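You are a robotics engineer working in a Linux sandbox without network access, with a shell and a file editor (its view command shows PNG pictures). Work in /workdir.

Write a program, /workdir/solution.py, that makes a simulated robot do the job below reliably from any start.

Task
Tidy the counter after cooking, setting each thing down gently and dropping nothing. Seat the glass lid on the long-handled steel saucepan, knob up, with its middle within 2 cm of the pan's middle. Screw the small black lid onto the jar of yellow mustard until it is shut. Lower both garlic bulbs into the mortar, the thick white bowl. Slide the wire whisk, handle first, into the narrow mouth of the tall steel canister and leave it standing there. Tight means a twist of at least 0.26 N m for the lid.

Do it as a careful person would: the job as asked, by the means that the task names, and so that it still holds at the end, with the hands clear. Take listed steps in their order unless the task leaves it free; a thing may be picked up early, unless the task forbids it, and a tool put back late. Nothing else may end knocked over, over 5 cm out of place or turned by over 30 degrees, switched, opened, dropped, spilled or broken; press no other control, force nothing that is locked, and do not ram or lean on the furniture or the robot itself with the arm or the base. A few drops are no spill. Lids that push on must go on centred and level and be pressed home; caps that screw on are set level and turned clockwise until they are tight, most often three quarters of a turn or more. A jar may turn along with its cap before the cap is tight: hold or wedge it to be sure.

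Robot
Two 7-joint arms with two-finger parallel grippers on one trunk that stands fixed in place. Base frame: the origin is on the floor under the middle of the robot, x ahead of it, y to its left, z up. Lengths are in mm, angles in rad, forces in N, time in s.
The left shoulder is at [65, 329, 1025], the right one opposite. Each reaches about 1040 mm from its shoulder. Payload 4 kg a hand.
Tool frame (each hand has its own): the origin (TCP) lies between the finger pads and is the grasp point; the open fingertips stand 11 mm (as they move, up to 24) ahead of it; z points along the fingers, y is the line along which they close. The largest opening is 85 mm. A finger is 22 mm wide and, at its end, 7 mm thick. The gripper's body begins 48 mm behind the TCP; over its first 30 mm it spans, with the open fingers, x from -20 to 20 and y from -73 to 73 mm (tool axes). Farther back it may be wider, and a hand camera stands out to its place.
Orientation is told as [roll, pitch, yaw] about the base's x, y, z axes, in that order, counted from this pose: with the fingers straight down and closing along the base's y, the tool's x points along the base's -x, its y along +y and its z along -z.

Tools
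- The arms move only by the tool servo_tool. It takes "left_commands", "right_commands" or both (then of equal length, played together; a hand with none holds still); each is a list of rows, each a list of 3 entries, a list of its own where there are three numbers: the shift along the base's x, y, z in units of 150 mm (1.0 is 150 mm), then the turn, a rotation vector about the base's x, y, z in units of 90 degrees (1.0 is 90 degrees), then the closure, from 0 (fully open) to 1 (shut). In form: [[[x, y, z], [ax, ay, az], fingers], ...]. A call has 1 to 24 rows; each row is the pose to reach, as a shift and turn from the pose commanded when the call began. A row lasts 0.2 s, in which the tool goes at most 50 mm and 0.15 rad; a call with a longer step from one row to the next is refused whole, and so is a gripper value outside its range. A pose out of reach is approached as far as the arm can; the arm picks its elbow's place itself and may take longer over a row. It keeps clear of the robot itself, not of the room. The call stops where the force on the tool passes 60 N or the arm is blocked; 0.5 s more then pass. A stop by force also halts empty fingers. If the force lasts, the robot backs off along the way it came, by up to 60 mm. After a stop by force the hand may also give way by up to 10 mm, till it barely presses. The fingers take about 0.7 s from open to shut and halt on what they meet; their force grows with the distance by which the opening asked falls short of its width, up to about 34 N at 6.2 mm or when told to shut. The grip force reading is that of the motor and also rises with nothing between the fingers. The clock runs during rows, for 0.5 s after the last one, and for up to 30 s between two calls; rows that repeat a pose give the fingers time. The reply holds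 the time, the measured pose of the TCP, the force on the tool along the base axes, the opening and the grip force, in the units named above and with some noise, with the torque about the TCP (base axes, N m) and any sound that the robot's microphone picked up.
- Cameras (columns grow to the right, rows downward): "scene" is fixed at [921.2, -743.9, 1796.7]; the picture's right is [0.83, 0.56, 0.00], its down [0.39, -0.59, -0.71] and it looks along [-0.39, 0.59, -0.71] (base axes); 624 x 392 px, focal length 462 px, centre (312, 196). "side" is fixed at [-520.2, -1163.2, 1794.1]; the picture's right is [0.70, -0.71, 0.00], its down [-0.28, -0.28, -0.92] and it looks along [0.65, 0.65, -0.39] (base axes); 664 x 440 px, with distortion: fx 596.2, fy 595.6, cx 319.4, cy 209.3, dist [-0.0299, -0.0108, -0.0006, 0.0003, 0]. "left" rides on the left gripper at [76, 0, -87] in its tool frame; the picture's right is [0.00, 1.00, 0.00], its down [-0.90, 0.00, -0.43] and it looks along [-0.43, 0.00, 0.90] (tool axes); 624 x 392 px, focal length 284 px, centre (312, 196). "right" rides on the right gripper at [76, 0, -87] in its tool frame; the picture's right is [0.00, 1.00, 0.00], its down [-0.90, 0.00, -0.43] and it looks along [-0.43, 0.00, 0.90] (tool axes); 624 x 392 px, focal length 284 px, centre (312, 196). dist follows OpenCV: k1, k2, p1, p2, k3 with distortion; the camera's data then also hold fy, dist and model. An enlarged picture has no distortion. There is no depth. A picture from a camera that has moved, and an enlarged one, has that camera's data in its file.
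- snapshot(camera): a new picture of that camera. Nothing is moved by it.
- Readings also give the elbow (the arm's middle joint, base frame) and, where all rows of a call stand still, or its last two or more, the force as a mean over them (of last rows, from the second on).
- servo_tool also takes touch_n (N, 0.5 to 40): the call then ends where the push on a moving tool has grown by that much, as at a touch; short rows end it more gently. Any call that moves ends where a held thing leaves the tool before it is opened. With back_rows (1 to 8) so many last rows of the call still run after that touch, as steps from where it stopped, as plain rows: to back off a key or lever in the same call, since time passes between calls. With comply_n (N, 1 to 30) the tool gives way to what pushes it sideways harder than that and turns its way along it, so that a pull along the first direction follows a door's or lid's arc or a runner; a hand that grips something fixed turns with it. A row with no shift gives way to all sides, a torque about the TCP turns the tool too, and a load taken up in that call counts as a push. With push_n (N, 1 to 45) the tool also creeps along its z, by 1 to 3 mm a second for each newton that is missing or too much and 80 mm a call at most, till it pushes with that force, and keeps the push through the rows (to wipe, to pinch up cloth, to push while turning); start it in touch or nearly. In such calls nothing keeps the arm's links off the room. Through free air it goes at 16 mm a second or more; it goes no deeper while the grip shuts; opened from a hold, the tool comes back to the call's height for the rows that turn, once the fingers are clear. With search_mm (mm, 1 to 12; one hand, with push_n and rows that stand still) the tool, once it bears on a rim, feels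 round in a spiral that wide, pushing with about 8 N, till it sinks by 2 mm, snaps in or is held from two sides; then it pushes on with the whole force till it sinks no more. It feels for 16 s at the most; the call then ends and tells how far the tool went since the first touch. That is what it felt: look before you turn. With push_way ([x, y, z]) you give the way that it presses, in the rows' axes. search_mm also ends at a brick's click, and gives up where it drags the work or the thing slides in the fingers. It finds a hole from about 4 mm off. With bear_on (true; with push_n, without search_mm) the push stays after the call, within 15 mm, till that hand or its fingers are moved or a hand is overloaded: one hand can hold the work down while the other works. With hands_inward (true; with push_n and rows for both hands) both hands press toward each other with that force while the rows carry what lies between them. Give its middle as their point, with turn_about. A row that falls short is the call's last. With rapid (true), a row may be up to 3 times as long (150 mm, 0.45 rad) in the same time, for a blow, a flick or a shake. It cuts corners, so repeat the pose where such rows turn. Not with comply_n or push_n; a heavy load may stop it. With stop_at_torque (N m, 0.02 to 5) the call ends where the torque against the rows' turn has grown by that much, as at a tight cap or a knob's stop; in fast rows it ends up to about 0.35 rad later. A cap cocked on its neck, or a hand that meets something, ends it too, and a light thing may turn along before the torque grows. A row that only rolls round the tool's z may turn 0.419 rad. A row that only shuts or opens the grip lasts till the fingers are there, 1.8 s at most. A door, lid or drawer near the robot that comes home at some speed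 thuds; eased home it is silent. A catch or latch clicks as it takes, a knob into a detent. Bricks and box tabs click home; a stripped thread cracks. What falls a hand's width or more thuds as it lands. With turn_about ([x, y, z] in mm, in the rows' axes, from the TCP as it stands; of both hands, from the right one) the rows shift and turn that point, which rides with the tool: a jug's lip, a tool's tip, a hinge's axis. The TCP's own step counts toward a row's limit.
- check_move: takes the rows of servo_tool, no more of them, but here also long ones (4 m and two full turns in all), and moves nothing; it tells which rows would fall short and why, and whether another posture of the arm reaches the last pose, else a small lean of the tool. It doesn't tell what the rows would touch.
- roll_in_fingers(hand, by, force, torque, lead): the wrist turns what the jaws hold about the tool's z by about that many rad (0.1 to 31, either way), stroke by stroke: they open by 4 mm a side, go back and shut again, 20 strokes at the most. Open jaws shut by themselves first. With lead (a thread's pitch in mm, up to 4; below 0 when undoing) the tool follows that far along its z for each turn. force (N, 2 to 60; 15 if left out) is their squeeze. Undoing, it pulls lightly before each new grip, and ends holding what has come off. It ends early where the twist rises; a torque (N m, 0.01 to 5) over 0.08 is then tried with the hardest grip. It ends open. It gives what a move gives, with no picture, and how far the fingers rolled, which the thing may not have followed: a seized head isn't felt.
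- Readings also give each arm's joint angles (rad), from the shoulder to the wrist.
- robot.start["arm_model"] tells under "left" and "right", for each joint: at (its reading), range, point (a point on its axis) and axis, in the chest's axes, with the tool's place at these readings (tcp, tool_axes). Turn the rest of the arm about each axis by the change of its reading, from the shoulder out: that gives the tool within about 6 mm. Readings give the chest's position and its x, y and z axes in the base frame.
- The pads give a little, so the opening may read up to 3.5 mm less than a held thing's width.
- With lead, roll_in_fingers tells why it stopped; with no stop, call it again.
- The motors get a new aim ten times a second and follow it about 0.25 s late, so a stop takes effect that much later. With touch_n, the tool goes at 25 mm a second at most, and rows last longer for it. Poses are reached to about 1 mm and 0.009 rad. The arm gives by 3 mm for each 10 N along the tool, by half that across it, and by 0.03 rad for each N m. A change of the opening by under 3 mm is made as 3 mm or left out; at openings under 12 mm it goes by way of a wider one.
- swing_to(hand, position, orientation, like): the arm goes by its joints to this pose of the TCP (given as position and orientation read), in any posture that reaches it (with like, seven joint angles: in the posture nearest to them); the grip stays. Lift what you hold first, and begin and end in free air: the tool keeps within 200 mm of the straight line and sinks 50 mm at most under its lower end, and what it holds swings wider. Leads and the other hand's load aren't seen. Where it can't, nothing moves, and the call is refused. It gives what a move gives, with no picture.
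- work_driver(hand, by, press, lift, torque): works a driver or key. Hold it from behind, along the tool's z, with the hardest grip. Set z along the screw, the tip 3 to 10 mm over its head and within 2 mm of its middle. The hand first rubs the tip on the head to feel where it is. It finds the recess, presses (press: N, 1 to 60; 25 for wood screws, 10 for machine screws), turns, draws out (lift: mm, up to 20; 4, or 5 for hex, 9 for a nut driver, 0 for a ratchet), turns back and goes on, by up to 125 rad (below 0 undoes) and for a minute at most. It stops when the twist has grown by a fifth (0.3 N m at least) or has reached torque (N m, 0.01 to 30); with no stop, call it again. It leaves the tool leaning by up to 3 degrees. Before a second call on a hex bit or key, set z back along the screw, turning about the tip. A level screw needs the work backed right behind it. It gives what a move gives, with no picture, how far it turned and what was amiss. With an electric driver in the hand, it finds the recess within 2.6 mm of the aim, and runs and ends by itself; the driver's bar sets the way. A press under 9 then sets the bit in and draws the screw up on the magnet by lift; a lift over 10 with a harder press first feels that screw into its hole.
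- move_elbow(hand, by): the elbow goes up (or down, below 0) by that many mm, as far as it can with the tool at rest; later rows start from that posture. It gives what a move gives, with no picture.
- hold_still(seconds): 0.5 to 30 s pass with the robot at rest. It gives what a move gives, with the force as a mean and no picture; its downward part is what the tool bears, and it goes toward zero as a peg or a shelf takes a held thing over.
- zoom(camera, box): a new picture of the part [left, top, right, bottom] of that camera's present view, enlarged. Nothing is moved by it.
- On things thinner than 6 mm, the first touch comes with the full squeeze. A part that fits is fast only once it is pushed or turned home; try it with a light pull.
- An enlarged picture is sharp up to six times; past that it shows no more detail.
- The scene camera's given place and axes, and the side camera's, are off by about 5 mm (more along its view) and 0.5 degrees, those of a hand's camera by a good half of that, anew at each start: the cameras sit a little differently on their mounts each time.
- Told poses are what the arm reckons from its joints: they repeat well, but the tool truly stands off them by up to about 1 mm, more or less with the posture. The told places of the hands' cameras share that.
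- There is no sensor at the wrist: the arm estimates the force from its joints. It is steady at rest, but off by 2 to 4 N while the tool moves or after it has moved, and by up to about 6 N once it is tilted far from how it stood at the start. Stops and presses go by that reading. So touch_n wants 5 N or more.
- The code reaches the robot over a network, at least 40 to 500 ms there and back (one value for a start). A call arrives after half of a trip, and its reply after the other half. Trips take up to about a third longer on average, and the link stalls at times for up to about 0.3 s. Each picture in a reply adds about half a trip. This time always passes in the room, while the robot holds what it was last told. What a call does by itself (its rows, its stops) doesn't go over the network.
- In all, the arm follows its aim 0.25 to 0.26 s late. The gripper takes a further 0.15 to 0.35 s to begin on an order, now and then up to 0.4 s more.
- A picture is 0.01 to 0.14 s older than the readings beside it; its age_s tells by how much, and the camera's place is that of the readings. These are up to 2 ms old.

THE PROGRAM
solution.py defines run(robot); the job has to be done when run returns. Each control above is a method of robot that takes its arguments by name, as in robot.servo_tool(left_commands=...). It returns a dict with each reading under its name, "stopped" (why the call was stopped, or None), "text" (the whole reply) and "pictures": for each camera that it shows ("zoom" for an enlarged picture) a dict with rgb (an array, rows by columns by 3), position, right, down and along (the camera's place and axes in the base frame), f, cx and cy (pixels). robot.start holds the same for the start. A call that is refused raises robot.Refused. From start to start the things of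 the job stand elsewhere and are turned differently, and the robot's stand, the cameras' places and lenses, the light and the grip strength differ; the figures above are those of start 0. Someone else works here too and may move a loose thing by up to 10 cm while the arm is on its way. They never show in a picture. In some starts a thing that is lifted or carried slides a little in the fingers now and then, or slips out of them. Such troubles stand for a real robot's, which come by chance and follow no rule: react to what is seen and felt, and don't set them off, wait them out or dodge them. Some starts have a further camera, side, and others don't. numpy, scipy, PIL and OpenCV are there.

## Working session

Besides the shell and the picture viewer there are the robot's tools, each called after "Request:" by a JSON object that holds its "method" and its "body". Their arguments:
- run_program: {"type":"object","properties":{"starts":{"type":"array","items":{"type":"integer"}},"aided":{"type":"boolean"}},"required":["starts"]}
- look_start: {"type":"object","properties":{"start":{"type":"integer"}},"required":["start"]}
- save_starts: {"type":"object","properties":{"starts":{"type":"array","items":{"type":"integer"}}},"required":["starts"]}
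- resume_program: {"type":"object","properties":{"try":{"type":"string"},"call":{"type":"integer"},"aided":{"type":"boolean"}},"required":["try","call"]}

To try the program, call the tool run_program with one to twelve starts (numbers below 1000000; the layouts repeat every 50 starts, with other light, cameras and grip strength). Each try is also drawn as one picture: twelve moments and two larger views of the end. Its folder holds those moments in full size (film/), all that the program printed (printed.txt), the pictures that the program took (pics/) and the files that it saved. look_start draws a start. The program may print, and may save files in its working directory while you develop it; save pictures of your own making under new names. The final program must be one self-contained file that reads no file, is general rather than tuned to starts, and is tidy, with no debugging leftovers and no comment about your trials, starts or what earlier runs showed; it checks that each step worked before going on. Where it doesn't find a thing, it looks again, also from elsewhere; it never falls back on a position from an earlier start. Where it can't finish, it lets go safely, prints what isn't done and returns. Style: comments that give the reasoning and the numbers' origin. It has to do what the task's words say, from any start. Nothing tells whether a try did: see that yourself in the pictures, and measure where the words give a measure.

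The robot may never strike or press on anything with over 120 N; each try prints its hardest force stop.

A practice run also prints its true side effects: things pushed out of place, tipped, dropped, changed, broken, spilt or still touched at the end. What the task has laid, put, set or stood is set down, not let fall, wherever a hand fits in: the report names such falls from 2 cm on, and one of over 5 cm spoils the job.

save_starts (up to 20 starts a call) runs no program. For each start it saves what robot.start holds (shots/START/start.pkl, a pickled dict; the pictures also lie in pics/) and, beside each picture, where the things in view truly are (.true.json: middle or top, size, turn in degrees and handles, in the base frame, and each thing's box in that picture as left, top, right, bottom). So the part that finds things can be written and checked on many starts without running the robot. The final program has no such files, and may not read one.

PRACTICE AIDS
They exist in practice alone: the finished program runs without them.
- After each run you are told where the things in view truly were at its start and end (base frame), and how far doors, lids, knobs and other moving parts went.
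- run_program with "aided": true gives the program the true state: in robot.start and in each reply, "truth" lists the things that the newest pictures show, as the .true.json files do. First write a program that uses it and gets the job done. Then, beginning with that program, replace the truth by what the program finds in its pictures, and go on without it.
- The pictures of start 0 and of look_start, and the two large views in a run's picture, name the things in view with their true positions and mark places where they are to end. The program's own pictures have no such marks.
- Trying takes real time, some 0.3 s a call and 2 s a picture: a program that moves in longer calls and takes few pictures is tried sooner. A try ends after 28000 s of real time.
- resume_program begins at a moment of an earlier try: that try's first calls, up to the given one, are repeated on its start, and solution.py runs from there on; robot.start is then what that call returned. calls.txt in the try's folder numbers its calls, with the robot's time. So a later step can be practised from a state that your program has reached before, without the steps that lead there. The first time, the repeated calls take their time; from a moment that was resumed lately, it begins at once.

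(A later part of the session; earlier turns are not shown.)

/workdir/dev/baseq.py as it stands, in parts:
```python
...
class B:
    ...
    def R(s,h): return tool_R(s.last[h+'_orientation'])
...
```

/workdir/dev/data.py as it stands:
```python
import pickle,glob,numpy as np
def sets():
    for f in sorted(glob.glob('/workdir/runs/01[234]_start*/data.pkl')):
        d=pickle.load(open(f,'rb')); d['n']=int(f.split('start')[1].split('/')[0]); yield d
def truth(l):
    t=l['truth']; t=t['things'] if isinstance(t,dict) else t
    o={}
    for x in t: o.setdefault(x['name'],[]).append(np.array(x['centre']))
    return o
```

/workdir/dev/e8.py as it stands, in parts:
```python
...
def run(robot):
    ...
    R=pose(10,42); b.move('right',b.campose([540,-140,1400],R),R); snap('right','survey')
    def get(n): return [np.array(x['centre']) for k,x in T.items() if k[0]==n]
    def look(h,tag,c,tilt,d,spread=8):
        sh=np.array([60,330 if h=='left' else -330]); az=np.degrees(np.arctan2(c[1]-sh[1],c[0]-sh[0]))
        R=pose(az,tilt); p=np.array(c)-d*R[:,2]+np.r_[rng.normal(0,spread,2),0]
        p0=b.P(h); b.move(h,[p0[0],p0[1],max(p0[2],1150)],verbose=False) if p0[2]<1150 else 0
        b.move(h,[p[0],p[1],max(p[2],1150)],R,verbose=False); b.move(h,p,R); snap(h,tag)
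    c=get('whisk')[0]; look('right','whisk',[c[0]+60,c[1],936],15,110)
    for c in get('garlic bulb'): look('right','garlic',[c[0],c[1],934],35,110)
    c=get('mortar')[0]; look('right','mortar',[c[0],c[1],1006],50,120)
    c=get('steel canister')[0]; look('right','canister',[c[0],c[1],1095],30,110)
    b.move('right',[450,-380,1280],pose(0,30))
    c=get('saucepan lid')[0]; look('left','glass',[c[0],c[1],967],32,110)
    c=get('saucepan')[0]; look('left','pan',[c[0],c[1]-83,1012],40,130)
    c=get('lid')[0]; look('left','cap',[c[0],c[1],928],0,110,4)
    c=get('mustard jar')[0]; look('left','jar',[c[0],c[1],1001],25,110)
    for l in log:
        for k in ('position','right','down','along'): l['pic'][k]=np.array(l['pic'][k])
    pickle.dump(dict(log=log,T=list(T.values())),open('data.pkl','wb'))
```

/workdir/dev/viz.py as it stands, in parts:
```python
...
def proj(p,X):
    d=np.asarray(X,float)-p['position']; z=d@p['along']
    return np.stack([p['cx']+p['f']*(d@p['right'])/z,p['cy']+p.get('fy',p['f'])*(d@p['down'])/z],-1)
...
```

View /tmp/m1.png

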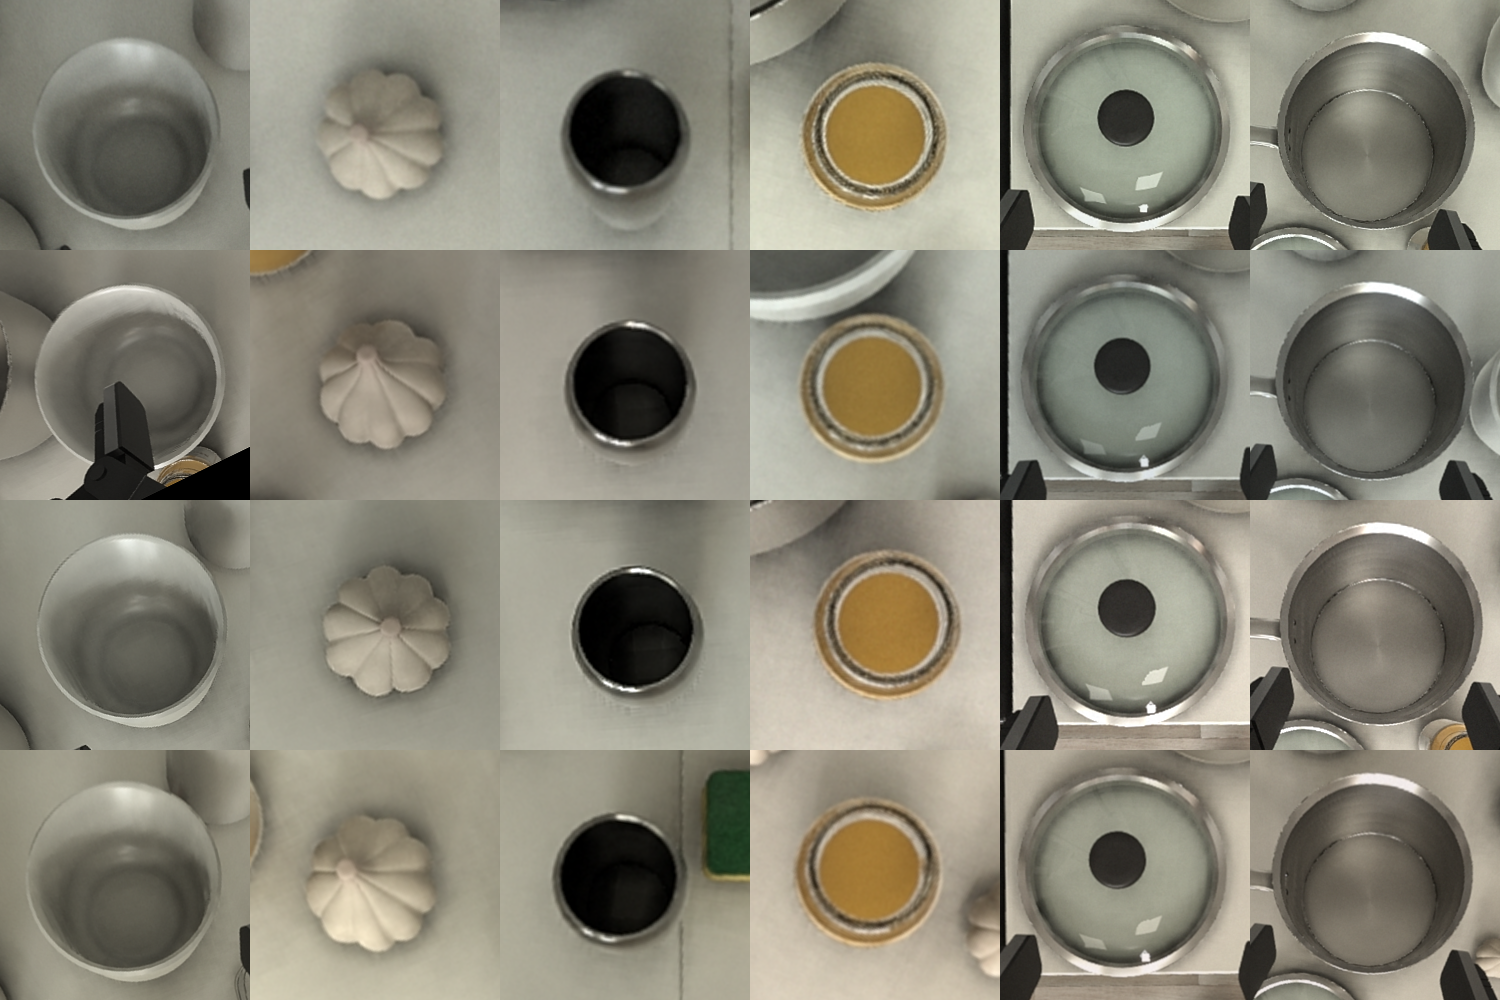

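```bash
cd /workdir; cat > dev/prof.py <<'E'
import sys; sys.path.insert(0,'dev')
from data import *; from viz import *
from scipy.optimize import minimize
def polar(pic,img,c,rs,n=180):
    a=np.linspace(0,2*np.pi,n,endpoint=False)
    X=np.array(c)+np.stack([np.outer(rs,np.cos(a)),np.outer(rs,np.sin(a)),np.zeros((len(rs),n))],-1)
    uv=(proj(pic,X)-0.5).astype(np.float32)
    return cv2.remap(img,uv[...,0],uv[...,1],cv2.INTER_CUBIC)
W,H=500,260
out=[]
for tag,name,z,r0,r1,dy in (('mortar','mortar',1006,50,80,0),('garlic','garlic bulb',935,5,40,0),('canister','steel canister',1095,10,35,0),('jar','mustard jar',1001,10,35,0),('glass','saucepan lid',923,70,100,0),('glass','saucepan lid',970,10,30,0),('pan','saucepan',1012,70,100,-83),('cap','lid',928,10,35,0)):
    im=np.full((H,W,3),255,np.uint8); offs=[]
    for d in sets():
        l=[l for l in d['log'] if l['tag']==tag][0]
        c=min(truth(l)[name],key=lambda c:np.linalg.norm(c-l['P']-110*l['R'][:,2])); c=np.array([c[0],c[1]+dy,z])
        rgb=l['pic']['rgb'].astype(np.float32)+8; L=np.log(rgb.mean(2)); rs=np.arange(r0,r1,.25)
        def e(o): return -(np.diff(polar(l['pic'],L,c+[o[0],o[1],0],rs).mean(1))**2).sum()
        o=min([(x,y) for x in range(-6,7) for y in range(-6,7)],key=e); o=minimize(e,o,method='Nelder-Mead',options=dict(initial_simplex=np.array(o)+[[0,0],[.5,0],[0,.5]])).x
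        offs.append(o); cc=c+[o[0],o[1],0]
        for img,col,k in ((L,(0,0,0),60 if tag not in('mortar','garlic') else 300),(np.log(rgb[...,0]/rgb[...,2]),(0,0,255),100 if tag=='jar' else 500),(np.log(rgb[...,0]/rgb[...,1]),(255,0,0),100 if tag=='jar' else 500)):
            if col!=(0,0,0) and tag not in('jar','garlic'): continue
            p=polar(l['pic'],img,cc,rs).mean(1); p=p-p[-1]
            cv2.polylines(im,[np.c_[(rs-r0)/(r1-r0)*W,H/2-k*p].astype(np.int32)],False,col,1)
    for r in range(r0,r1,5): x=int((r-r0)/(r1-r0)*W); cv2.line(im,(x,0),(x,H),(0,200,0),1); cv2.putText(im,str(r),(x+2,H-3),0,.4,(0,120,0))
    cv2.putText(im,f'{tag} {z}',(5,15),0,.5,(0,0,200)); out.append(im)
    offs=np.array(offs); print(tag,z,'mean',offs.mean(0).round(1),'sd',offs.std(0).round(1),'max',np.abs(offs).max(0).round(1))
out.append(out[0]*0)
cv2.imwrite('/tmp/m1.png',np.vstack([np.hstack(out[i:i+3]) for i in (0,3,6)]))
E
python dev/prof.py
```

```text
mortar 1006 mean [-2.2 -0.8] sd [3.2 2.5] max [7.2 6.4]
garlic 935 mean [-1.8 -0.9] sd [2.  1.9] max [5.7 4.7]
canister 1095 mean [-0.3 -0.3] sd [2.2 2. ] max [4.9 4.2]
jar 1001 mean [ 0.1 -0.2] sd [2.1 2.3] max [3.6 5.5]
glass 923 mean [ 0.2 -0.3] sd [2.  2.2] max [4.4 4.8]
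glass 970 mean [ 0.2 -0.1] sd [2.1 2.1] max [3.9 4.1]
pan 1012 mean [-3.4  0.3] sd [2.4 2.2] max [6.9 4.9]
cap 928 mean [ 1.  -0.3] sd [2.1 2.3] max [4.8 4.5]
```

View /tmp/m1.png

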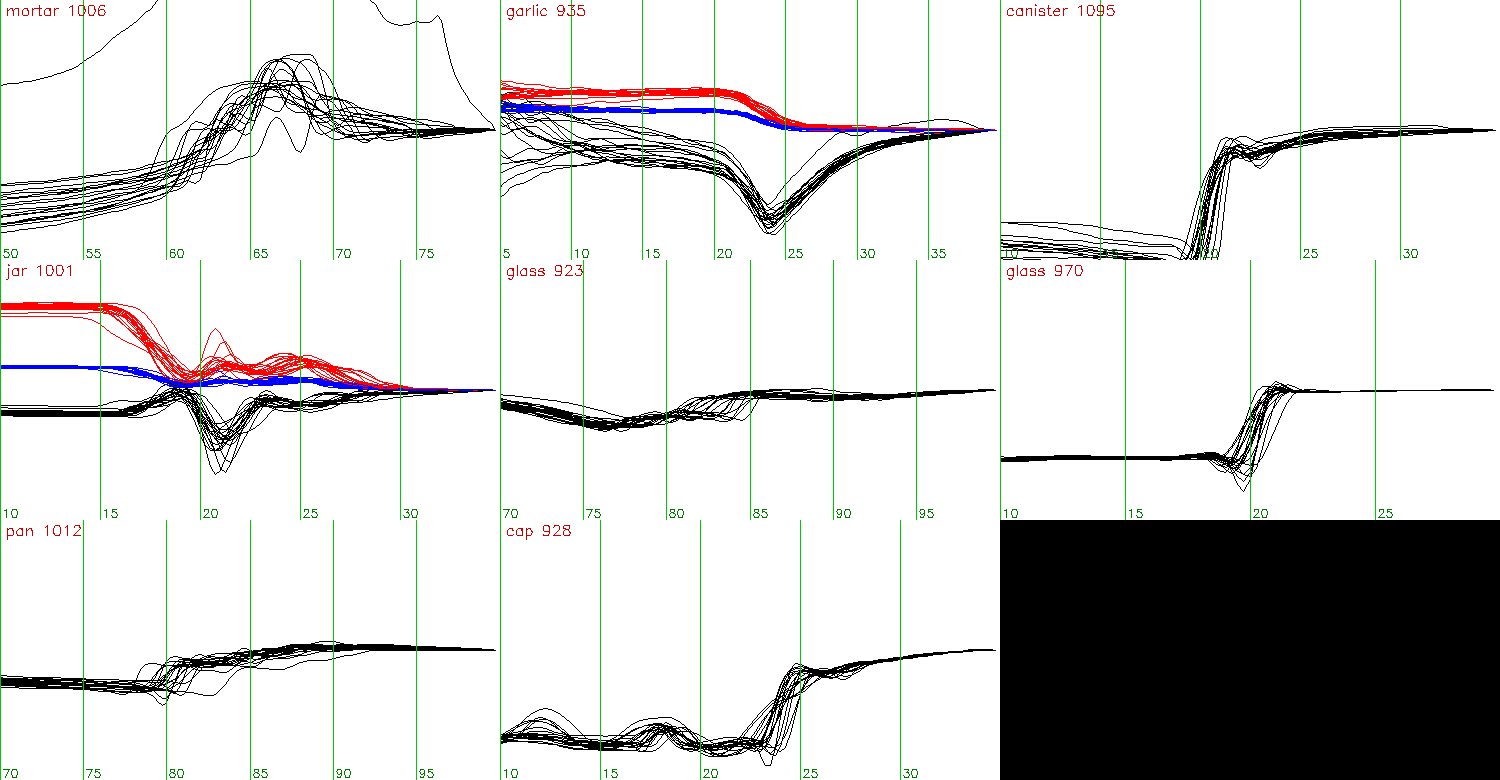

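```bash
cd /workdir; cat > dev/fing.py <<'E'
import sys; sys.path.insert(0,'dev')
from data import *; from viz import *
ims=[]
for d in list(sets())[:3]:
    l=[l for l in d['log'] if l['tag']=='whisk'][0]; p=l['pic']; P,R=l['P'],l['R']
    print((p['position']-P)@R, p['along']@R, p['right']@R, p['f'])
    k=5
    im=cv2.resize(np.clip(255*(p['rgb'][230:392,120:240,::-1]/255.)**.6,0,255).astype(np.uint8),None,fx=k,fy=k,interpolation=cv2.INTER_CUBIC)
    w=-42.6
    for a,b in (([-11,w,-26],[-11,w,11]),([-11,w,11],[11,w,11]),([11,w,11],[11,w,-26]),([11,w,11],[11,w-7,11]),([11,w-7,11],[11,w-7,-26])):
        uv=(proj(p,P+np.array([a,b])@R.T)-[120,230])*k
        cv2.line(im,tuple(uv[0].astype(int).tolist()),tuple(uv[1].astype(int).tolist()),(0,0,255),1)
    ims.append(im)
cv2.imwrite('/tmp/m1.png',np.hstack(ims))
E
python dev/fing.py
```

```text
[ 75.6725478    0.26119849 -84.73569074] [-0.43119262  0.00192545  0.90225616] [ 0.0016433   0.99999123 -0.00128129] 283.7
[ 74.93462265  -0.0911884  -83.17754512] [-0.43266096 -0.000995    0.90156009] [6.67531865e-04 1.00003267e+00 1.53298434e-03] 283.7
[ 75.69702516  -0.78713646 -85.62792067] [-0.42980442 -0.00142269  0.90297771] [2.64941960e-04 1.00003807e+00 1.72384070e-03] 283.7
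```

View /tmp/m1.png

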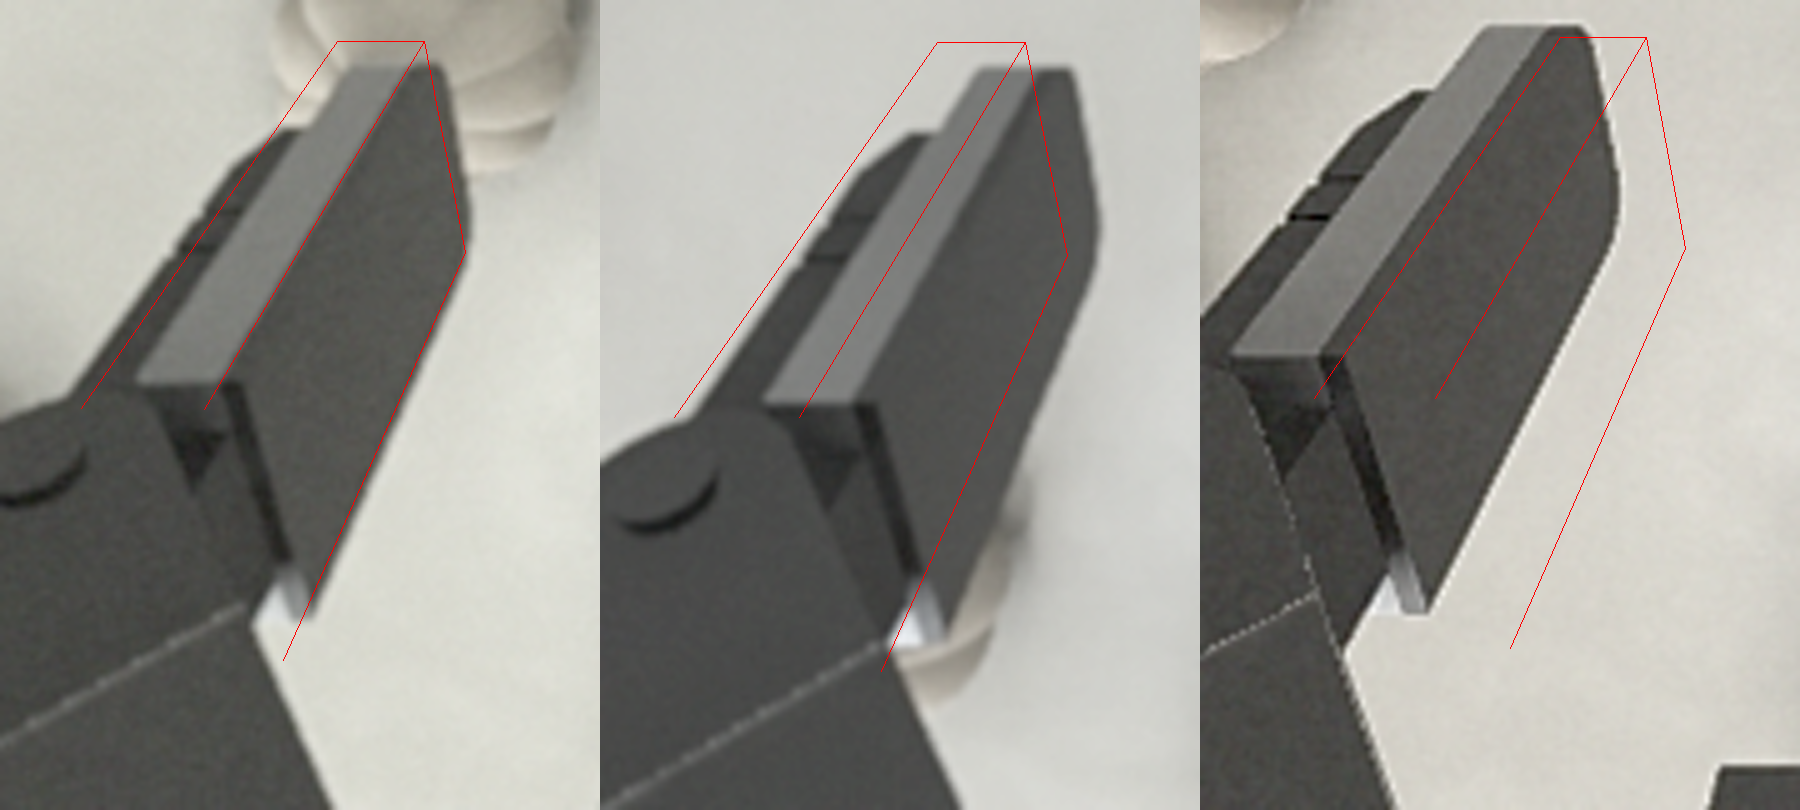

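```bash
cd /workdir; cat > dev/chroma.py <<'E'
import sys; sys.path.insert(0,'dev')
from data import *; from viz import *
ims=[]
D=list(sets())
for d,i in ((D[3],2),(D[4],3),(D[11],2),(D[12],3),(D[17],2),(D[18],3)):
    p=d['log'][i]['pic']; rgb=cv2.GaussianBlur(p['rgb'].astype(np.float32),(0,0),1.5)+8
    w=np.log(rgb[...,0])-0.5*np.log(rgb[...,1])-0.5*np.log(rgb[...,2]); L=rgb.mean(2)
    w-=np.median(w[L>np.median(L)])
    ims.append(cv2.applyColorMap(np.clip(100+w*1500,0,255).astype(np.uint8),cv2.COLORMAP_TURBO))
cv2.imwrite('/tmp/m1.png',cv2.resize(np.vstack([np.hstack(ims[:3]),np.hstack(ims[3:])]),None,fx=.8,fy=.8))
E
python dev/chroma.py
```

```text
(no output)
```

View /tmp/m1.png

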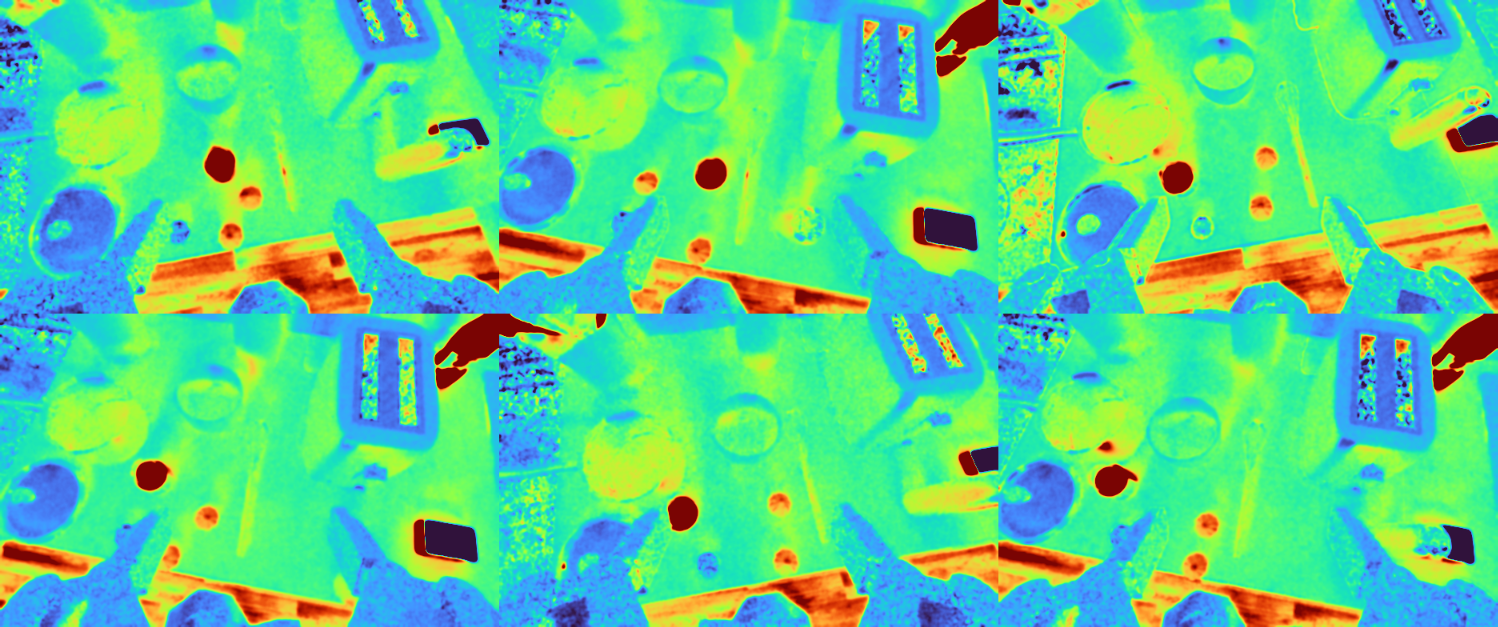

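```bash
mkdir -p /workdir/src; cd /workdir; cat > src/a_head.py <<'E'
"""Tidy the counter: glass lid on the pan, cap on the jar, garlic in the mortar, whisk in the canister.

The things are found by matching their measured outlines to the pictures of the two hand cameras.
Each is looked at again just before the hand commits to it, and each step is checked afterwards.
Lengths are in mm and angles in degrees, unless a name or a comment says otherwise.
"""
import cv2
import numpy as np
from scipy.spatial.transform import Rotation

# Sizes, measured on the things themselves; heights count from the counter's top.
COUNTER = 915.0
LID_RADIUS, KNOB_RADIUS, KNOB_HEIGHT = 90.0, 20.3, 52.0
PAN_RADIUS, PAN_HEIGHT = 89.0, 97.0
LID_RISE = 86.0                  # the seated glass lid lies this far above the counter
JAR_RADIUS, JAR_HEIGHT = 30.0, 86.0
CAP_RADIUS, CAP_HEIGHT = 25.5, 13.0
GARLIC_RADIUS, GARLIC_MIDDLE = 24.0, 19.0
MORTAR_RADIUS, MORTAR_HEIGHT, MORTAR_FLOOR = 70.0, 91.0, 28.0
CANISTER_RADIUS, CANISTER_HEIGHT, MOUTH_RADIUS = 29.0, 180.0, 20.4
WHISK_LENGTH, HANDLE_LENGTH, HANDLE_RADIUS = 294.0, 161.0, 9.0
TOASTER_HEIGHT = 190.0

X, Y, Z = np.eye(3)


# ---------------------------------------------------------------- geometry

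def turn(axis, degrees):
    """The rotation matrix for a turn about a unit axis."""
    return Rotation.from_rotvec(np.radians(degrees) * np.asarray(axis, float)).as_matrix()


FINGERS_DOWN = np.diag([-1.0, 1.0, -1.0])  # the tool's axes at orientation [0, 0, 0]


def attitude(azimuth, tilt):
    """The tool's axes when it points toward an azimuth, tilted up from straight down.

    The camera is then on the far, upper side, where it sees the counter ahead of the fingers.
    """
    return turn(Z, azimuth) @ turn(Y, -tilt) @ turn(Z, 180) @ FINGERS_DOWN


def heading(degrees):
    return np.array([np.cos(np.radians(degrees)), np.sin(np.radians(degrees)), 0.0])


def bearing(vector):
    return float(np.degrees(np.arctan2(vector[1], vector[0])))


def unit(vector):
    return vector / np.linalg.norm(vector, axis=-1, keepdims=True)


def apart(a, b):
    """The distance between two places as seen from above."""
    return float(np.hypot(a[0] - b[0], a[1] - b[1]))


def above(place, height):
    """The point (or points) at this height over the counter."""
    place = np.asarray(place, float)
    return np.concatenate([place[..., :2], np.full(place.shape[:-1] + (1,), COUNTER + height)], -1)


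def spokes(count):
    """Level unit vectors all round."""
    angles = np.arange(count) * 2 * np.pi / count
    return np.stack([np.cos(angles), np.sin(angles), np.zeros(count)], -1)


def grid(*axes):
    return np.stack(np.meshgrid(*axes, indexing="ij"), -1).reshape(-1, len(axes))


def box_points(low, high, spacing=9.0):
    """Points on the faces of a box."""
    low, high = np.minimum(low, high), np.maximum(low, high)
    points = grid(*[np.linspace(a, b, int((b - a) / spacing) + 2) for a, b in zip(low, high)])
    return points[(np.isclose(points, low) | np.isclose(points, high)).any(1)]


def tube_points(start, end, radius, spacing=20.0):
    """Points on the side of a cylinder."""
    along = unit(end - start)
    side = unit(np.cross(along, X if abs(along[0]) < 0.8 else Y))
    ring = radius * spokes(12)[:, :2] @ np.array([side, np.cross(along, side)])
    centres = np.linspace(start, end, int(np.linalg.norm(end - start) / spacing) + 2)
    return (centres[:, None] + ring).reshape(-1, 3)


def fingertip(opening):
    """How far the tips stand ahead of the TCP: they swing on 57 mm links, from 11 (open) to 25."""
    return np.sqrt(57.0 ** 2 - (opening / 2 - 4.9) ** 2) - 32.0


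def hand_parts(opening):
    """The hand's convex parts as points in the tool frame, measured from pictures of it."""
    tip, half = fingertip(opening), opening / 2
    parts = [box_points([-20, -43, -105], [20, 43, -48]),        # palm
             box_points([65, -15, -117], [98, 15, -85]),         # camera
             box_points([35, -45, -173], [76, 45, -137]),        # the module behind the camera
             box_points([-58, -25, -122], [-38, 25, -85]),       # the box opposite the camera
             tube_points(-105 * Z, -165 * Z, 38), tube_points(-165 * Z, -310 * Z, 45)]
    rear = [np.interp(opening, [0, 51, 85], table) for table in ([57, 66, 68], [-70, -81, -92])]
    for side in (np.array([1, 1, 1]), np.array([1, -1, 1])):
        parts.append(side * box_points([-11, half, tip - 37], [11, half + 7.5, tip]))      # pad
        parts.append(side * box_points([-8, half + 6, tip - 40], [8, half + 12.5, tip - 8]))
        outline = np.concatenate([np.linspace([half + 12.5, tip - 35], [half + 31, tip - 46], 4),
                                  np.linspace([half + 31, tip - 46], rear, 6)])
        knuckle = np.linspace([half + 7, tip - 38], [20, -62], 6)
        parts.append(side * np.array([[x, y, z] for reach, line in ((13.5, outline), (19.5, knuckle))
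                                      for x in (-reach, 0, reach) for y, z in line]))
    return parts
E
cat > src/b_vision.py <<'E'


# ---------------------------------------------------------------- pictures

def sample(image, pixels):
    """The image's values at any array of pixel places; zero outside the picture."""
    flat = pixels.reshape(-1, 2).astype(np.float32) - 0.5
    padded = np.pad(flat, ((0, -len(flat) % 512), (0, 0))).reshape(-1, 512, 2)
    values = cv2.remap(image, padded, None, cv2.INTER_LINEAR, borderMode=cv2.BORDER_CONSTANT)
    return values.reshape(-1, image.shape[2])[:len(flat)].reshape(*pixels.shape[:-1], -1)


class View:
    """One picture, to be read at points of the room. What the robot itself hides is left out."""

    def __init__(self, picture, hidden=(), fix=(0, 0, 0, 0)):
        """fix corrects the told camera: a shift along its own axes and a roll about its view."""
        axes = np.array([picture["right"], picture["down"], picture["along"]], float)
        self.position = np.array(picture["position"], float) + np.array(fix[:3]) @ axes
        self.axes = turn(Z, fix[3]) @ axes
        self.focal, self.centre = picture["f"], np.array([picture["cx"], picture["cy"]], float)
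        rgb = picture["rgb"].astype(np.float32) + 8   # the offset keeps the grain in black harmless
        clear = np.ones(rgb.shape[:2], np.uint8)
        for part in hidden:
            part = part[(part - self.position) @ self.axes[2] > 10]
            if len(part) > 2:
                outline = np.clip(self.pixels(part), -5000, 5000).astype(np.int32)
                cv2.fillConvexPoly(clear, cv2.convexHull(outline), 0)
        self.clear = cv2.erode(clear, np.ones((9, 9), np.uint8)).astype(np.float32)
        # The counter fills most of the brighter half of a picture, so it sets what counts as
        # white and as neutral, whatever the camera's gain and colour cast.
        light = rgb.mean(2)
        bright = light >= np.median(light)
        self.light = light / np.median(light[bright])
        logs = np.log(cv2.GaussianBlur(rgb, (0, 0), 1.2))
        warmth = logs[..., 0] - (logs[..., 1] + logs[..., 2]) / 2
        self.warmth = warmth - np.median(warmth[bright])
        self.layers = {}

    def pixels(self, points):
        local = (points - self.position) @ self.axes.T
        return self.centre + self.focal * local[..., :2] / np.maximum(local[..., 2:], 1e-3)

    def slopes(self, blur):
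        """The brightness gradient, scaled so that it reads as the height of a step."""
        blur = round(2 * max(1.0, blur)) / 2
        if blur not in self.layers:
            soft = cv2.GaussianBlur(self.light, (0, 0), blur)
            gain = 2.5 * np.hypot(blur, 0.8) / 8
            self.layers[blur] = np.dstack([gain * cv2.Sobel(soft, cv2.CV_32F, 1, 0),
                                           gain * cv2.Sobel(soft, cv2.CV_32F, 0, 1),
                                           self.clear]).astype(np.float32)
        return self.layers[blur]

    def stuff(self, name):
        """How much each pixel looks like a material, from 0 to 1."""
        if name not in self.layers:
            # Against the counter, garlic is warmer by 0.05 to 0.08 and mustard by over 0.4;
            # black plastic has under a third of its brightness and steel about two thirds.
            share = {"black": lambda: (0.48 - self.light) / 0.15,
                     "light": lambda: self.light / 1.5,
                     "mustard": lambda: np.minimum((self.warmth - 0.15) / 0.2, self.light / 0.3),
                     "garlic": lambda: np.minimum(np.minimum((self.warmth - 0.02) / 0.03,
                                                             (0.19 - self.warmth) / 0.05),
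                                                  (self.light - 0.45) / 0.15)}[name]()
            self.layers[name] = np.dstack([np.clip(share, 0, 1) * self.clear, self.clear]).astype(np.float32)
        return self.layers[name]


def pooled(values, seen):
    """The mean over all views of what is visible; too little of it (under 60 %) counts as a lack."""
    total = sum(v.sum(-1) for v in values)
    return total / np.maximum(sum(s.sum(-1) for s in seen), 0.6 * seen[0].shape[-1])


def edge(views, points, outward, slack, faint, sign=0):
    """How well edges in the pictures follow these points (last axis but one), from -1 to 1.

    outward is the outline's normal at each point, slack the misfit (mm) to be forgiven and faint
    the step in brightness that counts as half an edge. With sign +1 the outer side must be the
    brighter, with -1 the darker; with 0 either will do.
    """
    values, seen = [], []
    for view in views:
        pixels = view.pixels(points)
        normal = unit(view.pixels(points + 0.5 * outward) - pixels + 1e-6)
        distance = np.linalg.norm(points.reshape(-1, 3)[::97].mean(0) - view.position)
        found = sample(view.slopes(0.5 * slack * view.focal / distance), pixels)
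        across = (found[..., :2] * normal).sum(-1)
        power = (found[..., :2] ** 2).sum(-1)
        if sign:
            value = sign * across / np.sqrt(power + 3 * faint ** 2)
        else:
            value = (2 * across ** 2 - power) / (power + faint ** 2)
        values.append(value * found[..., 2])
        seen.append(found[..., 2])
    return pooled(values, seen)


def share(views, points, name):
    """The share of these points (last axis but one) that show a material."""
    found = [sample(view.stuff(name), view.pixels(points)) for view in views]
    return pooled([f[..., 0] for f in found], [f[..., 1] for f in found])


def rim(views, centres, radius, slack, faint, sign=0):
    """How well level circles about these centres match edges in the pictures."""
    outward = spokes(48 if radius > 40 else 24)
    return edge(views, centres[:, None] + radius * outward, outward, slack, faint, sign)


def disc(views, centres, radius, name):
    """The share of level discs about these centres that shows a material."""
    return share(views, centres[:, None] + radius * np.concatenate([spokes(10), spokes(5) / 2]), name)


def climb(score, guess, steps, finest):
    """Refine a guess on ever finer grids, until the first step has shrunk to finest."""
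    guess, steps = np.array(guess, float), np.array(steps, float)
    offsets = grid(*[np.arange(-2, 3)] * len(guess))
    while True:
        tried = guess + offsets * steps
        scores = score(tried, steps[0])
        guess = tried[np.argmax(scores)]
        if steps[0] <= finest:
            return guess, float(scores.max())
        steps = steps / 2
E
cat > src/c_models.py <<'E'


# ---------------------------------------------------------------- what the things look like
# Each model scores candidate places (rows of x, y) from about 0 (nothing there) to 1.

def like_cap(views, places, slack, rise=0.0):
    black = disc(views, above(places, rise + CAP_HEIGHT), 20, "black")
    return black * rim(views, above(places, rise + 8), CAP_RADIUS, slack, 0.12, +1)


def like_lid(views, places, slack, rise=0.0):
    knob = above(places, rise + 55)
    knob = disc(views, knob, 16, "black") * rim(views, knob, KNOB_RADIUS, slack, 0.08, +1)
    band = rim(views, above(places, rise + 8), 83, max(slack, 3), 0.05)   # inner edge of the steel band
    return knob * np.clip(0.3 + 1.4 * band, 0, 1)


def like_pan(views, places, slack):
    top = above(places, PAN_HEIGHT)
    return (rim(views, top, 80, max(slack, 2), 0.05, +1) + rim(views, top, 88, max(slack, 2), 0.05)) / 2 \
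        * np.clip((0.95 - 1.5 * disc(views, top, 60, "light")) / 0.15, 0.3, 1)


def like_mortar(views, places, slack):
    # The rim is out of round by 2 mm and barely brighter than the counter, hence the wide slack
    # and the low threshold. The pale inside tells it from the steel pan.
    top = above(places, MORTAR_HEIGHT - 1)
    return (rim(views, top, 62.5, max(slack, 3), 0.02, +1) + rim(views, top, 69, max(slack, 3), 0.02)) / 2


def like_canister(views, places, slack):
    mouth = above(places, CANISTER_HEIGHT)
    return disc(views, mouth, 16, "black") * rim(views, mouth, MOUTH_RADIUS, slack, 0.1, +1)


def like_jar(views, places, slack):
    # The mustard stands 55 high. The glass neck over it shows as a thin dark ring.
    filling = disc(views, above(places, 50), 17, "mustard")
    around = share(views, above(places, 35)[:, None] + 42 * spokes(16), "mustard")
    return filling * (1 - around) * (0.6 + 0.4 * rim(views, above(places, JAR_HEIGHT - 2), 22.5, slack, 0.05))


def like_garlic(views, places, slack, rise=0.0):
    # The floor is as warm as garlic, so the round outline and the paler ground round it count too.
    middle = above(places, rise + GARLIC_MIDDLE)
    ground = share(views, middle[:, None] + 31 * spokes(16), "garlic")
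    outline = rim(views, middle, 22.5, max(slack, 3), 0.03, -1)
    return disc(views, middle, 17, "garlic") * (1 - ground) * np.clip(0.4 + outline, 0, 1)


def like_toaster(views, places, slack):
    # Only an obstacle: two black slots in its top, running away from the robot.
    top = above(places, TOASTER_HEIGHT)[:, None]
    slots = grid(np.linspace(-60, 60, 7), [-38, -25, 25, 38], [0])
    steel = np.concatenate([grid(np.linspace(-60, 60, 7), [-56, 0, 56], [0]), grid([-82, 82], [-32, 32], [0])])
    return share(views, top + slots, "black") * (1 - share(views, top + steel, "black")) ** 2


def candidates(model, views, low, high, count=1, step=4.0):
    """The best places for a model within a rectangle, as (score, place), the best first."""
    places = grid(np.arange(low[0], high[0], step), np.arange(low[1], high[1], step))
    scores = np.concatenate([model(views, part, step) for part in np.array_split(places, len(places) // 4000 + 1)])
    found = []
    for _ in range(count + 2):
        peak = places[np.argmax(scores)]
        scores[np.hypot(*(places - peak).T) < 36] = -1
        place, _ = climb(lambda tried, slack: model(views, tried, slack), peak, [step / 2] * 2, 0.3)
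        found.append((float(model(views, place[None], 3.0)[0]), place))
    return sorted(found, key=lambda item: -item[0])[:count]
E
cat > dev/t_vis.py <<'E'
import sys,time; sys.path.insert(0,'dev')
from data import *
exec(''.join(open(f'src/{n}.py').read() for n in ('a_head','b_vision','c_models')))
def view(l,fix=(0,0,0,0)):
    return View(l['pic'],[l['P']+p@l['R'].T for p in hand_parts(l['w'])],fix)
M={'cap':(like_cap,'lid',0),'glass':(like_lid,'saucepan lid',0),'pan':(like_pan,'saucepan',-83),'mortar':(like_mortar,'mortar',0),'canister':(like_canister,'steel canister',0),'jar':(like_jar,'mustard jar',0),'garlic':(like_garlic,'garlic bulb',0),'toaster':(like_toaster,'toaster',0)}
if __name__=='__main__':
  for k in sys.argv[1:]:
    m,name,dy=M[k]; out=[]; t0=time.time()
    for d in sets():
        V=[view(l) for l in d['log'][:4]]; T={}
        for l in d['log'][:4]:
            for c in truth(l).get(name,[]): T[tuple(c)]=c[:2]+[0,dy]
        n=len(T); c=candidates(m,V,(400,-650),(1050,500),n+1)
        e=[min((p-t for t in T.values()),key=np.linalg.norm) for s,p in c[:n]]
        out.append(f"{d['n']}:"+' '.join(f'{s:.2f}' for s,p in c)+''.join(f'({x[0]:.0f},{x[1]:.0f})' for x in e))
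    print(k,round((time.time()-t0)/19,1),'s',' | '.join(out))
E
python dev/t_vis.py cap glass pan mortar canister jar garlic toaster
```

```text
cap 0.7 s 51:0.86 0.30(-4,-3) | 52:0.78 0.39(-1,0) | 53:0.61 0.28(0,-4) | 54:0.84 0.33(-3,0) | 55:0.77 0.37(1,-2) | 56:0.75 0.27(2,-2) | 57:0.81 0.31(2,-7) | 58:0.79 0.40(0,2) | 59:0.87 0.44(1,3) | 60:0.81 0.35(0,4) | 61:0.81 0.42(-2,-4) | 62:0.72 0.29(2,-0) | 63:0.71 0.30(1,-1) | 64:0.76 0.44(-1,-2) | 65:0.60 0.28(1,-3) | 66:0.81 0.36(3,1) | 67:0.76 0.29(2,-1) | 68:0.76 0.35(5,-1) | 69:0.79 0.35(-2,-1)
glass 2.0 s 51:0.75 0.12(-4,-3) | 52:0.67 0.19(-1,2) | 53:0.66 0.16(1,-4) | 54:0.76 0.11(-4,2) | 55:0.69 0.18(-0,-2) | 56:0.62 0.15(3,-1) | 57:0.74 0.13(2,-5) | 58:0.73 0.13(2,1) | 59:0.79 0.12(0,4) | 60:0.75 0.16(-0,4) | 61:0.73 0.18(-1,-6) | 62:0.64 0.15(2,-0) | 63:0.48 0.14(-0,2) | 64:0.70 0.19(-2,-2) | 65:0.53 0.15(4,-4) | 66:0.69 0.21(1,1) | 67:0.66 0.10(2,-3) | 68:0.76 0.18(6,-3) | 69:0.77 0.16(-2,-1)
pan 2.7 s 51:0.52 0.24(-11,-5) | 52:0.46 0.31(-2,2) | 53:0.50 0.33(-2,-5) | 54:0.49 0.30(-8,-8) | 55:0.54 0.24(-1,-2) | 56:0.40 0.28(5,-0) | 57:0.51 0.28(-4,-12) | 58:0.58 0.27(-3,-1) | 59:0.57 0.26(-6,-2) | 60:0.58 0.24(-4,2) | 61:0.58 0.30(-4,-6) | 62:0.44 0.28(-7,-2) | 63:0.41 0.22(-4,-12) | 64:0.51 0.27(-2,-4) | 65:0.42 0.31(-5,-11) | 66:0.56 0.24(0,-1) | 67:0.49 0.28(-6,-8) | 68:0.55 0.23(3,-4) | 69:0.54 0.24(-3,-0)
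mortar 2.6 s 51:0.59 0.45(-10,-2) | 52:0.68 0.38(-0,2) | 53:0.51 0.45(0,4) | 54:0.65 0.39(-8,-0) | 55:0.71 0.44(-2,1) | 56:0.40 0.39(-512,-66) | 57:0.53 0.47(-0,-5) | 58:0.63 0.35(-1,3) | 59:0.72 0.48(-5,4) | 60:0.57 0.37(2,6) | 61:0.62 0.40(-4,-2) | 62:0.56 0.45(-3,-0) | 63:0.54 0.50(-4,-6) | 64:0.57 0.40(-3,-2) | 65:0.48 0.42(-3,-3) | 66:0.64 0.46(0,1) | 67:0.52 0.45(0,-1) | 68:0.78 0.57(1,-2) | 69:0.83 0.50(-5,0)
canister 0.8 s 51:0.72 0.40(-2,4) | 52:0.94 0.48(-0,-2) | 53:0.93 0.43(1,5) | 54:0.84 0.44(-3,1) | 55:0.81 0.45(0,-0) | 56:0.88 0.38(-1,0) | 57:0.55 0.46(-2,-4) | 58:0.81 0.43(-0,2) | 59:0.93 0.41(0,4) | 60:0.92 0.49(-2,2) | 61:0.92 0.45(1,-0) | 62:0.59 0.50(1,-2) | 63:0.94 0.43(1,-2) | 64:0.91 0.44(-4,-1) | 65:0.63 0.44(-2,-2) | 66:0.72 0.42(0,-2) | 67:0.58 0.43(6,-5) | 68:0.83 0.46(4,-1) | 69:0.91 0.43(-1,2)
jar 0.9 s 51:0.69 0.54(-6,-0) | 52:0.74 0.41(0,-0) | 53:0.70 0.55(3,-2) | 54:0.69 0.49(-2,0) | 55:0.69 0.41(1,5) | 56:0.78 0.31(1,-3) | 57:0.64 0.54(1,-6) | 58:0.72 0.46(-0,4) | 59:0.69 0.42(0,4) | 60:0.67 0.47(0,8) | 61:0.68 0.55(-2,-4) | 62:0.71 0.56(0,2) | 63:0.72 0.39(0,-4) | 64:0.75 0.38(-1,-0) | 65:0.69 0.51(-0,-2) | 66:0.64 0.37(1,0) | 67:0.70 0.51(2,-2) | 68:0.73 0.38(6,3) | 69:0.70 0.39(-2,0)
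garlic 0.9 s 51:0.85 0.67 0.32(-9,-0)(-6,-2) | 52:0.82 0.75 0.49(-4,0)(-2,1) | 53:0.78 0.56 0.38(-2,1)(-2,4) | 54:0.58 0.47 0.31(-5,-0)(-4,0) | 55:0.68 0.68 0.38(-4,-4)(1,0) | 56:0.76 0.59 0.55(-2,-2)(-2,-1) | 57:0.76 0.76 0.43(-4,-6)(-2,-5) | 58:0.78 0.70 0.37(-4,2)(-2,3) | 59:0.86 0.63 0.54(-4,6)(-4,3) | 60:0.71 0.71 0.31(-3,4)(-2,4) | 61:0.85 0.76 0.42(-5,-1)(-3,-2) | 62:0.48 0.46 0.39(1,-1)(-2,-4) | 63:0.62 0.59 0.53(-1,-3)(-0,-2) | 64:0.69 0.67 0.55(-3,-0)(-4,1) | 65:0.59 0.44 0.38(-4,-1)(-5,0) | 66:0.88 0.76 0.37(-2,0)(-2,-0) | 67:0.65 0.58 0.48(0,-2)(0,-4) | 68:0.72 0.65 0.42(2,-2)(2,-2) | 69:0.92 0.60 0.39(-6,0)(-5,0)
toaster 0.4 s 51:0.96 | 52:0.88 0.74(-1,0) | 53:0.90 0.74(-1,9) | 54:1.00 0.80(-7,2) | 55:0.88 0.77(3,-0) | 56:0.90 | 57:0.99 | 58:0.94 | 59:0.89 0.77(-2,2) | 60:0.95 | 61:0.89 0.74(-4,-2) | 62:0.86 0.77(-4,2) | 63:0.88 0.77(0,-3) | 64:0.90 0.74(-6,-2) | 65:0.89 0.74(-8,2) | 66:0.81 0.79(-16,0) | 67:1.00 | 68:0.85 0.77(1,-1) | 69:0.87 0.77(-3,-0)
```

```bash
cd /workdir; cat > src/d_calib.py <<'E'


def camera_fix(shots):
    """The hand camera's mounting error, from where the open fingertips show in its pictures.

    The told camera is off by some 3 mm, more than the cap or the mortar forgives. The pads' dark
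    outline is at a known place in the tool frame and about as far away as the things to be gripped.
    shots are (picture, tool position, tool axes, opening).
    """
    def outline(opening):
        tip, half = fingertip(opening), opening / 2
        lines = (([-11, half, tip - 27], [-11, half, tip - 6], [0, -1, 0]),       # the pad's far edge
                 ([-6, half, tip], [6, half, tip], [0, -1, 0]),                   # its end
                 ([10, half + 1, tip - 1], [10, half + 6, tip - 1], [0, 0, 1]),   # its rounded near corner
                 ([11, half + 7.3, tip - 9], [11, half + 7.3, tip - 5], [0, 1, 0]))
        return [(np.linspace(a, b, 8) * side, unit(np.subtract(b, a) * side), np.multiply(out, side))
                for a, b, out in lines for side in ([1, 1, 1], [1, -1, 1])]

    views = [View(shot[0]) for shot in shots]

    def score(fixes, slack):
        total = 0
        for view, (_, position, axes, opening) in zip(views, shots):
            for points, along, outward in outline(opening):
                local = (position + np.array([points, points + along, points + outward]) @ axes.T
                         - view.position) @ view.axes.T
                local = local[None] - fixes[:, None, None, :3]
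                roll = np.radians(0.4 * fixes[:, 3])[:, None, None]
                flat = (local[..., 0] + 1j * local[..., 1]) / local[..., 2] * np.exp(1j * roll)
                normal = 1j * (flat[:, 1] - flat[:, 0])
                normal *= np.sign((normal.conj() * (flat[:, 2] - flat[:, 0])).real) / abs(normal)
                pixels = view.centre + view.focal * np.stack([flat[:, 0].real, flat[:, 0].imag], -1)
                slope = sample(view.slopes(1.5 * slack), pixels)
                total = total + (slope[..., 0] * normal.real + slope[..., 1] * normal.imag).mean(-1)
        return total

    coarse = grid(*[np.arange(-8, 9, 1.0)] * 2, np.arange(-10, 11, 2.0), [0])
    fix, _ = climb(score, coarse[np.argmax(score(coarse, 1.0))], [0.8, 0.8, 1.6, 0.8], 0.05)
    return fix * [1, 1, 1, 0.4]
E
cat > dev/t_cal.py <<'E'
import sys; sys.path.insert(0,'dev')
from t_vis import *
exec(open('src/d_calib.py').read())
F={}; E={}
for d in sets():
    for h in ('left','right'):
        L=[l for l in d['log'] if l['hand']==h]
        f=camera_fix([(l['pic'],l['P'],l['R'],l['w']) for l in L[:2]]); f2=camera_fix([(l['pic'],l['P'],l['R'],l['w']) for l in L[2:]])
        F[d['n'],h]=f
        if d['n']<55: print(d['n'],h,f.round(2),f2.round(2))
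    for l in d['log'][4:]:
        if l['tag'] not in M: continue
        m,name,dy=M[l['tag']]
        c=min(truth(l)[name],key=lambda c:np.linalg.norm(c-l['P']-110*l['R'][:,2]))[:2]+[0,dy]
        (s,p),(s2,p2)=candidates(m,[view(l,F[d['n'],l['hand']])],c-130,c+130,2)
        if l['tag']=='garlic': s,p=candidates(m,[view(l,F[d['n'],l['hand']])],c-30,c+30,1)[0]
        a=l['R'][:,0].copy(); a[2]=0; a=unit(a)[:2]
        E.setdefault(l['tag'],[]).append([(p-c)@a,(p-c)@[-a[1],a[0]],s,s2])
pickle.dump(F,open('dev/fix.pkl','wb'))
print(np.mean(list(F.values()),0),np.std(list(F.values()),0))
for k,e in E.items():
    e=np.array(e); print(k,'mean',e[:,:2].mean(0).round(2),'sd',e[:,:2].std(0).round(2),'max',np.abs(e[:,:2]).max(0).round(1),'score',e[:,2].min().round(2),np.median(e[:,2]).round(2),'second',e[:,3].max().round(2))
E
time python dev/t_cal.py
```

```text
51 left [-1.2  -2.    1.9  -0.14] [-1.4  -2.35  1.   -0.18]
51 right [ 0.6  -1.6  -5.1  -0.12] [ 0.75 -1.6  -5.3  -0.2 ]
52 left [ 2.   -1.    5.6  -0.32] [ 1.65 -1.4   4.2  -0.4 ]
52 right [-2.1  -1.5  -1.7  -0.02] [-1.7  -2.1  -1.9  -0.24]
53 left [-2.35  1.2  -2.1  -0.32] [-1.7   0.85 -2.9  -0.24]
53 right [4.6  1.85 1.1  0.14] [4.4  2.2  0.9  0.16]
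54 left [-0.05 -2.85  1.7  -0.08] [-0.2  -3.3   1.5  -0.06]
54 right [-1.35 -3.15 -1.8  -0.02] [-1.3  -3.1  -2.2  -0.08]
[-0.66578947 -0.57631579 -0.90789474 -0.06473684] [2.13113218 1.7432855  3.2387767  0.33085008]
garlic mean [-1.24  0.67] sd [0.9  1.03] max [2.9 3. ] score 0.65 0.92 second 0.97
mortar mean [-1.71  1.27] sd [1.04 1.35] max [4.9 5. ] score 0.74 0.82 second 0.56
canister mean [ 0.56 -0.01] sd [0.54 0.51] max [1.7 1. ] score 0.92 0.94 second 0.55
glass mean [0.78 1.  ] sd [0.96 1.51] max [2.7 4.5] score 0.88 0.93 second 0.12
pan mean [-1.72  1.22] sd [3.27 1.85] max [9.4 5.5] score 0.45 0.64 second 0.26
cap mean [0.8  0.98] sd [1.72 1.18] max [4.1 3.8] score 0.78 0.84 second 0.52
jar mean [ 1.3  -0.02] sd [1.55 1.76] max [4.4 3.6] score 0.8 0.92 second 0.2
real	0m24.034s
user	0m22.791s
sys	0m1.431s
```

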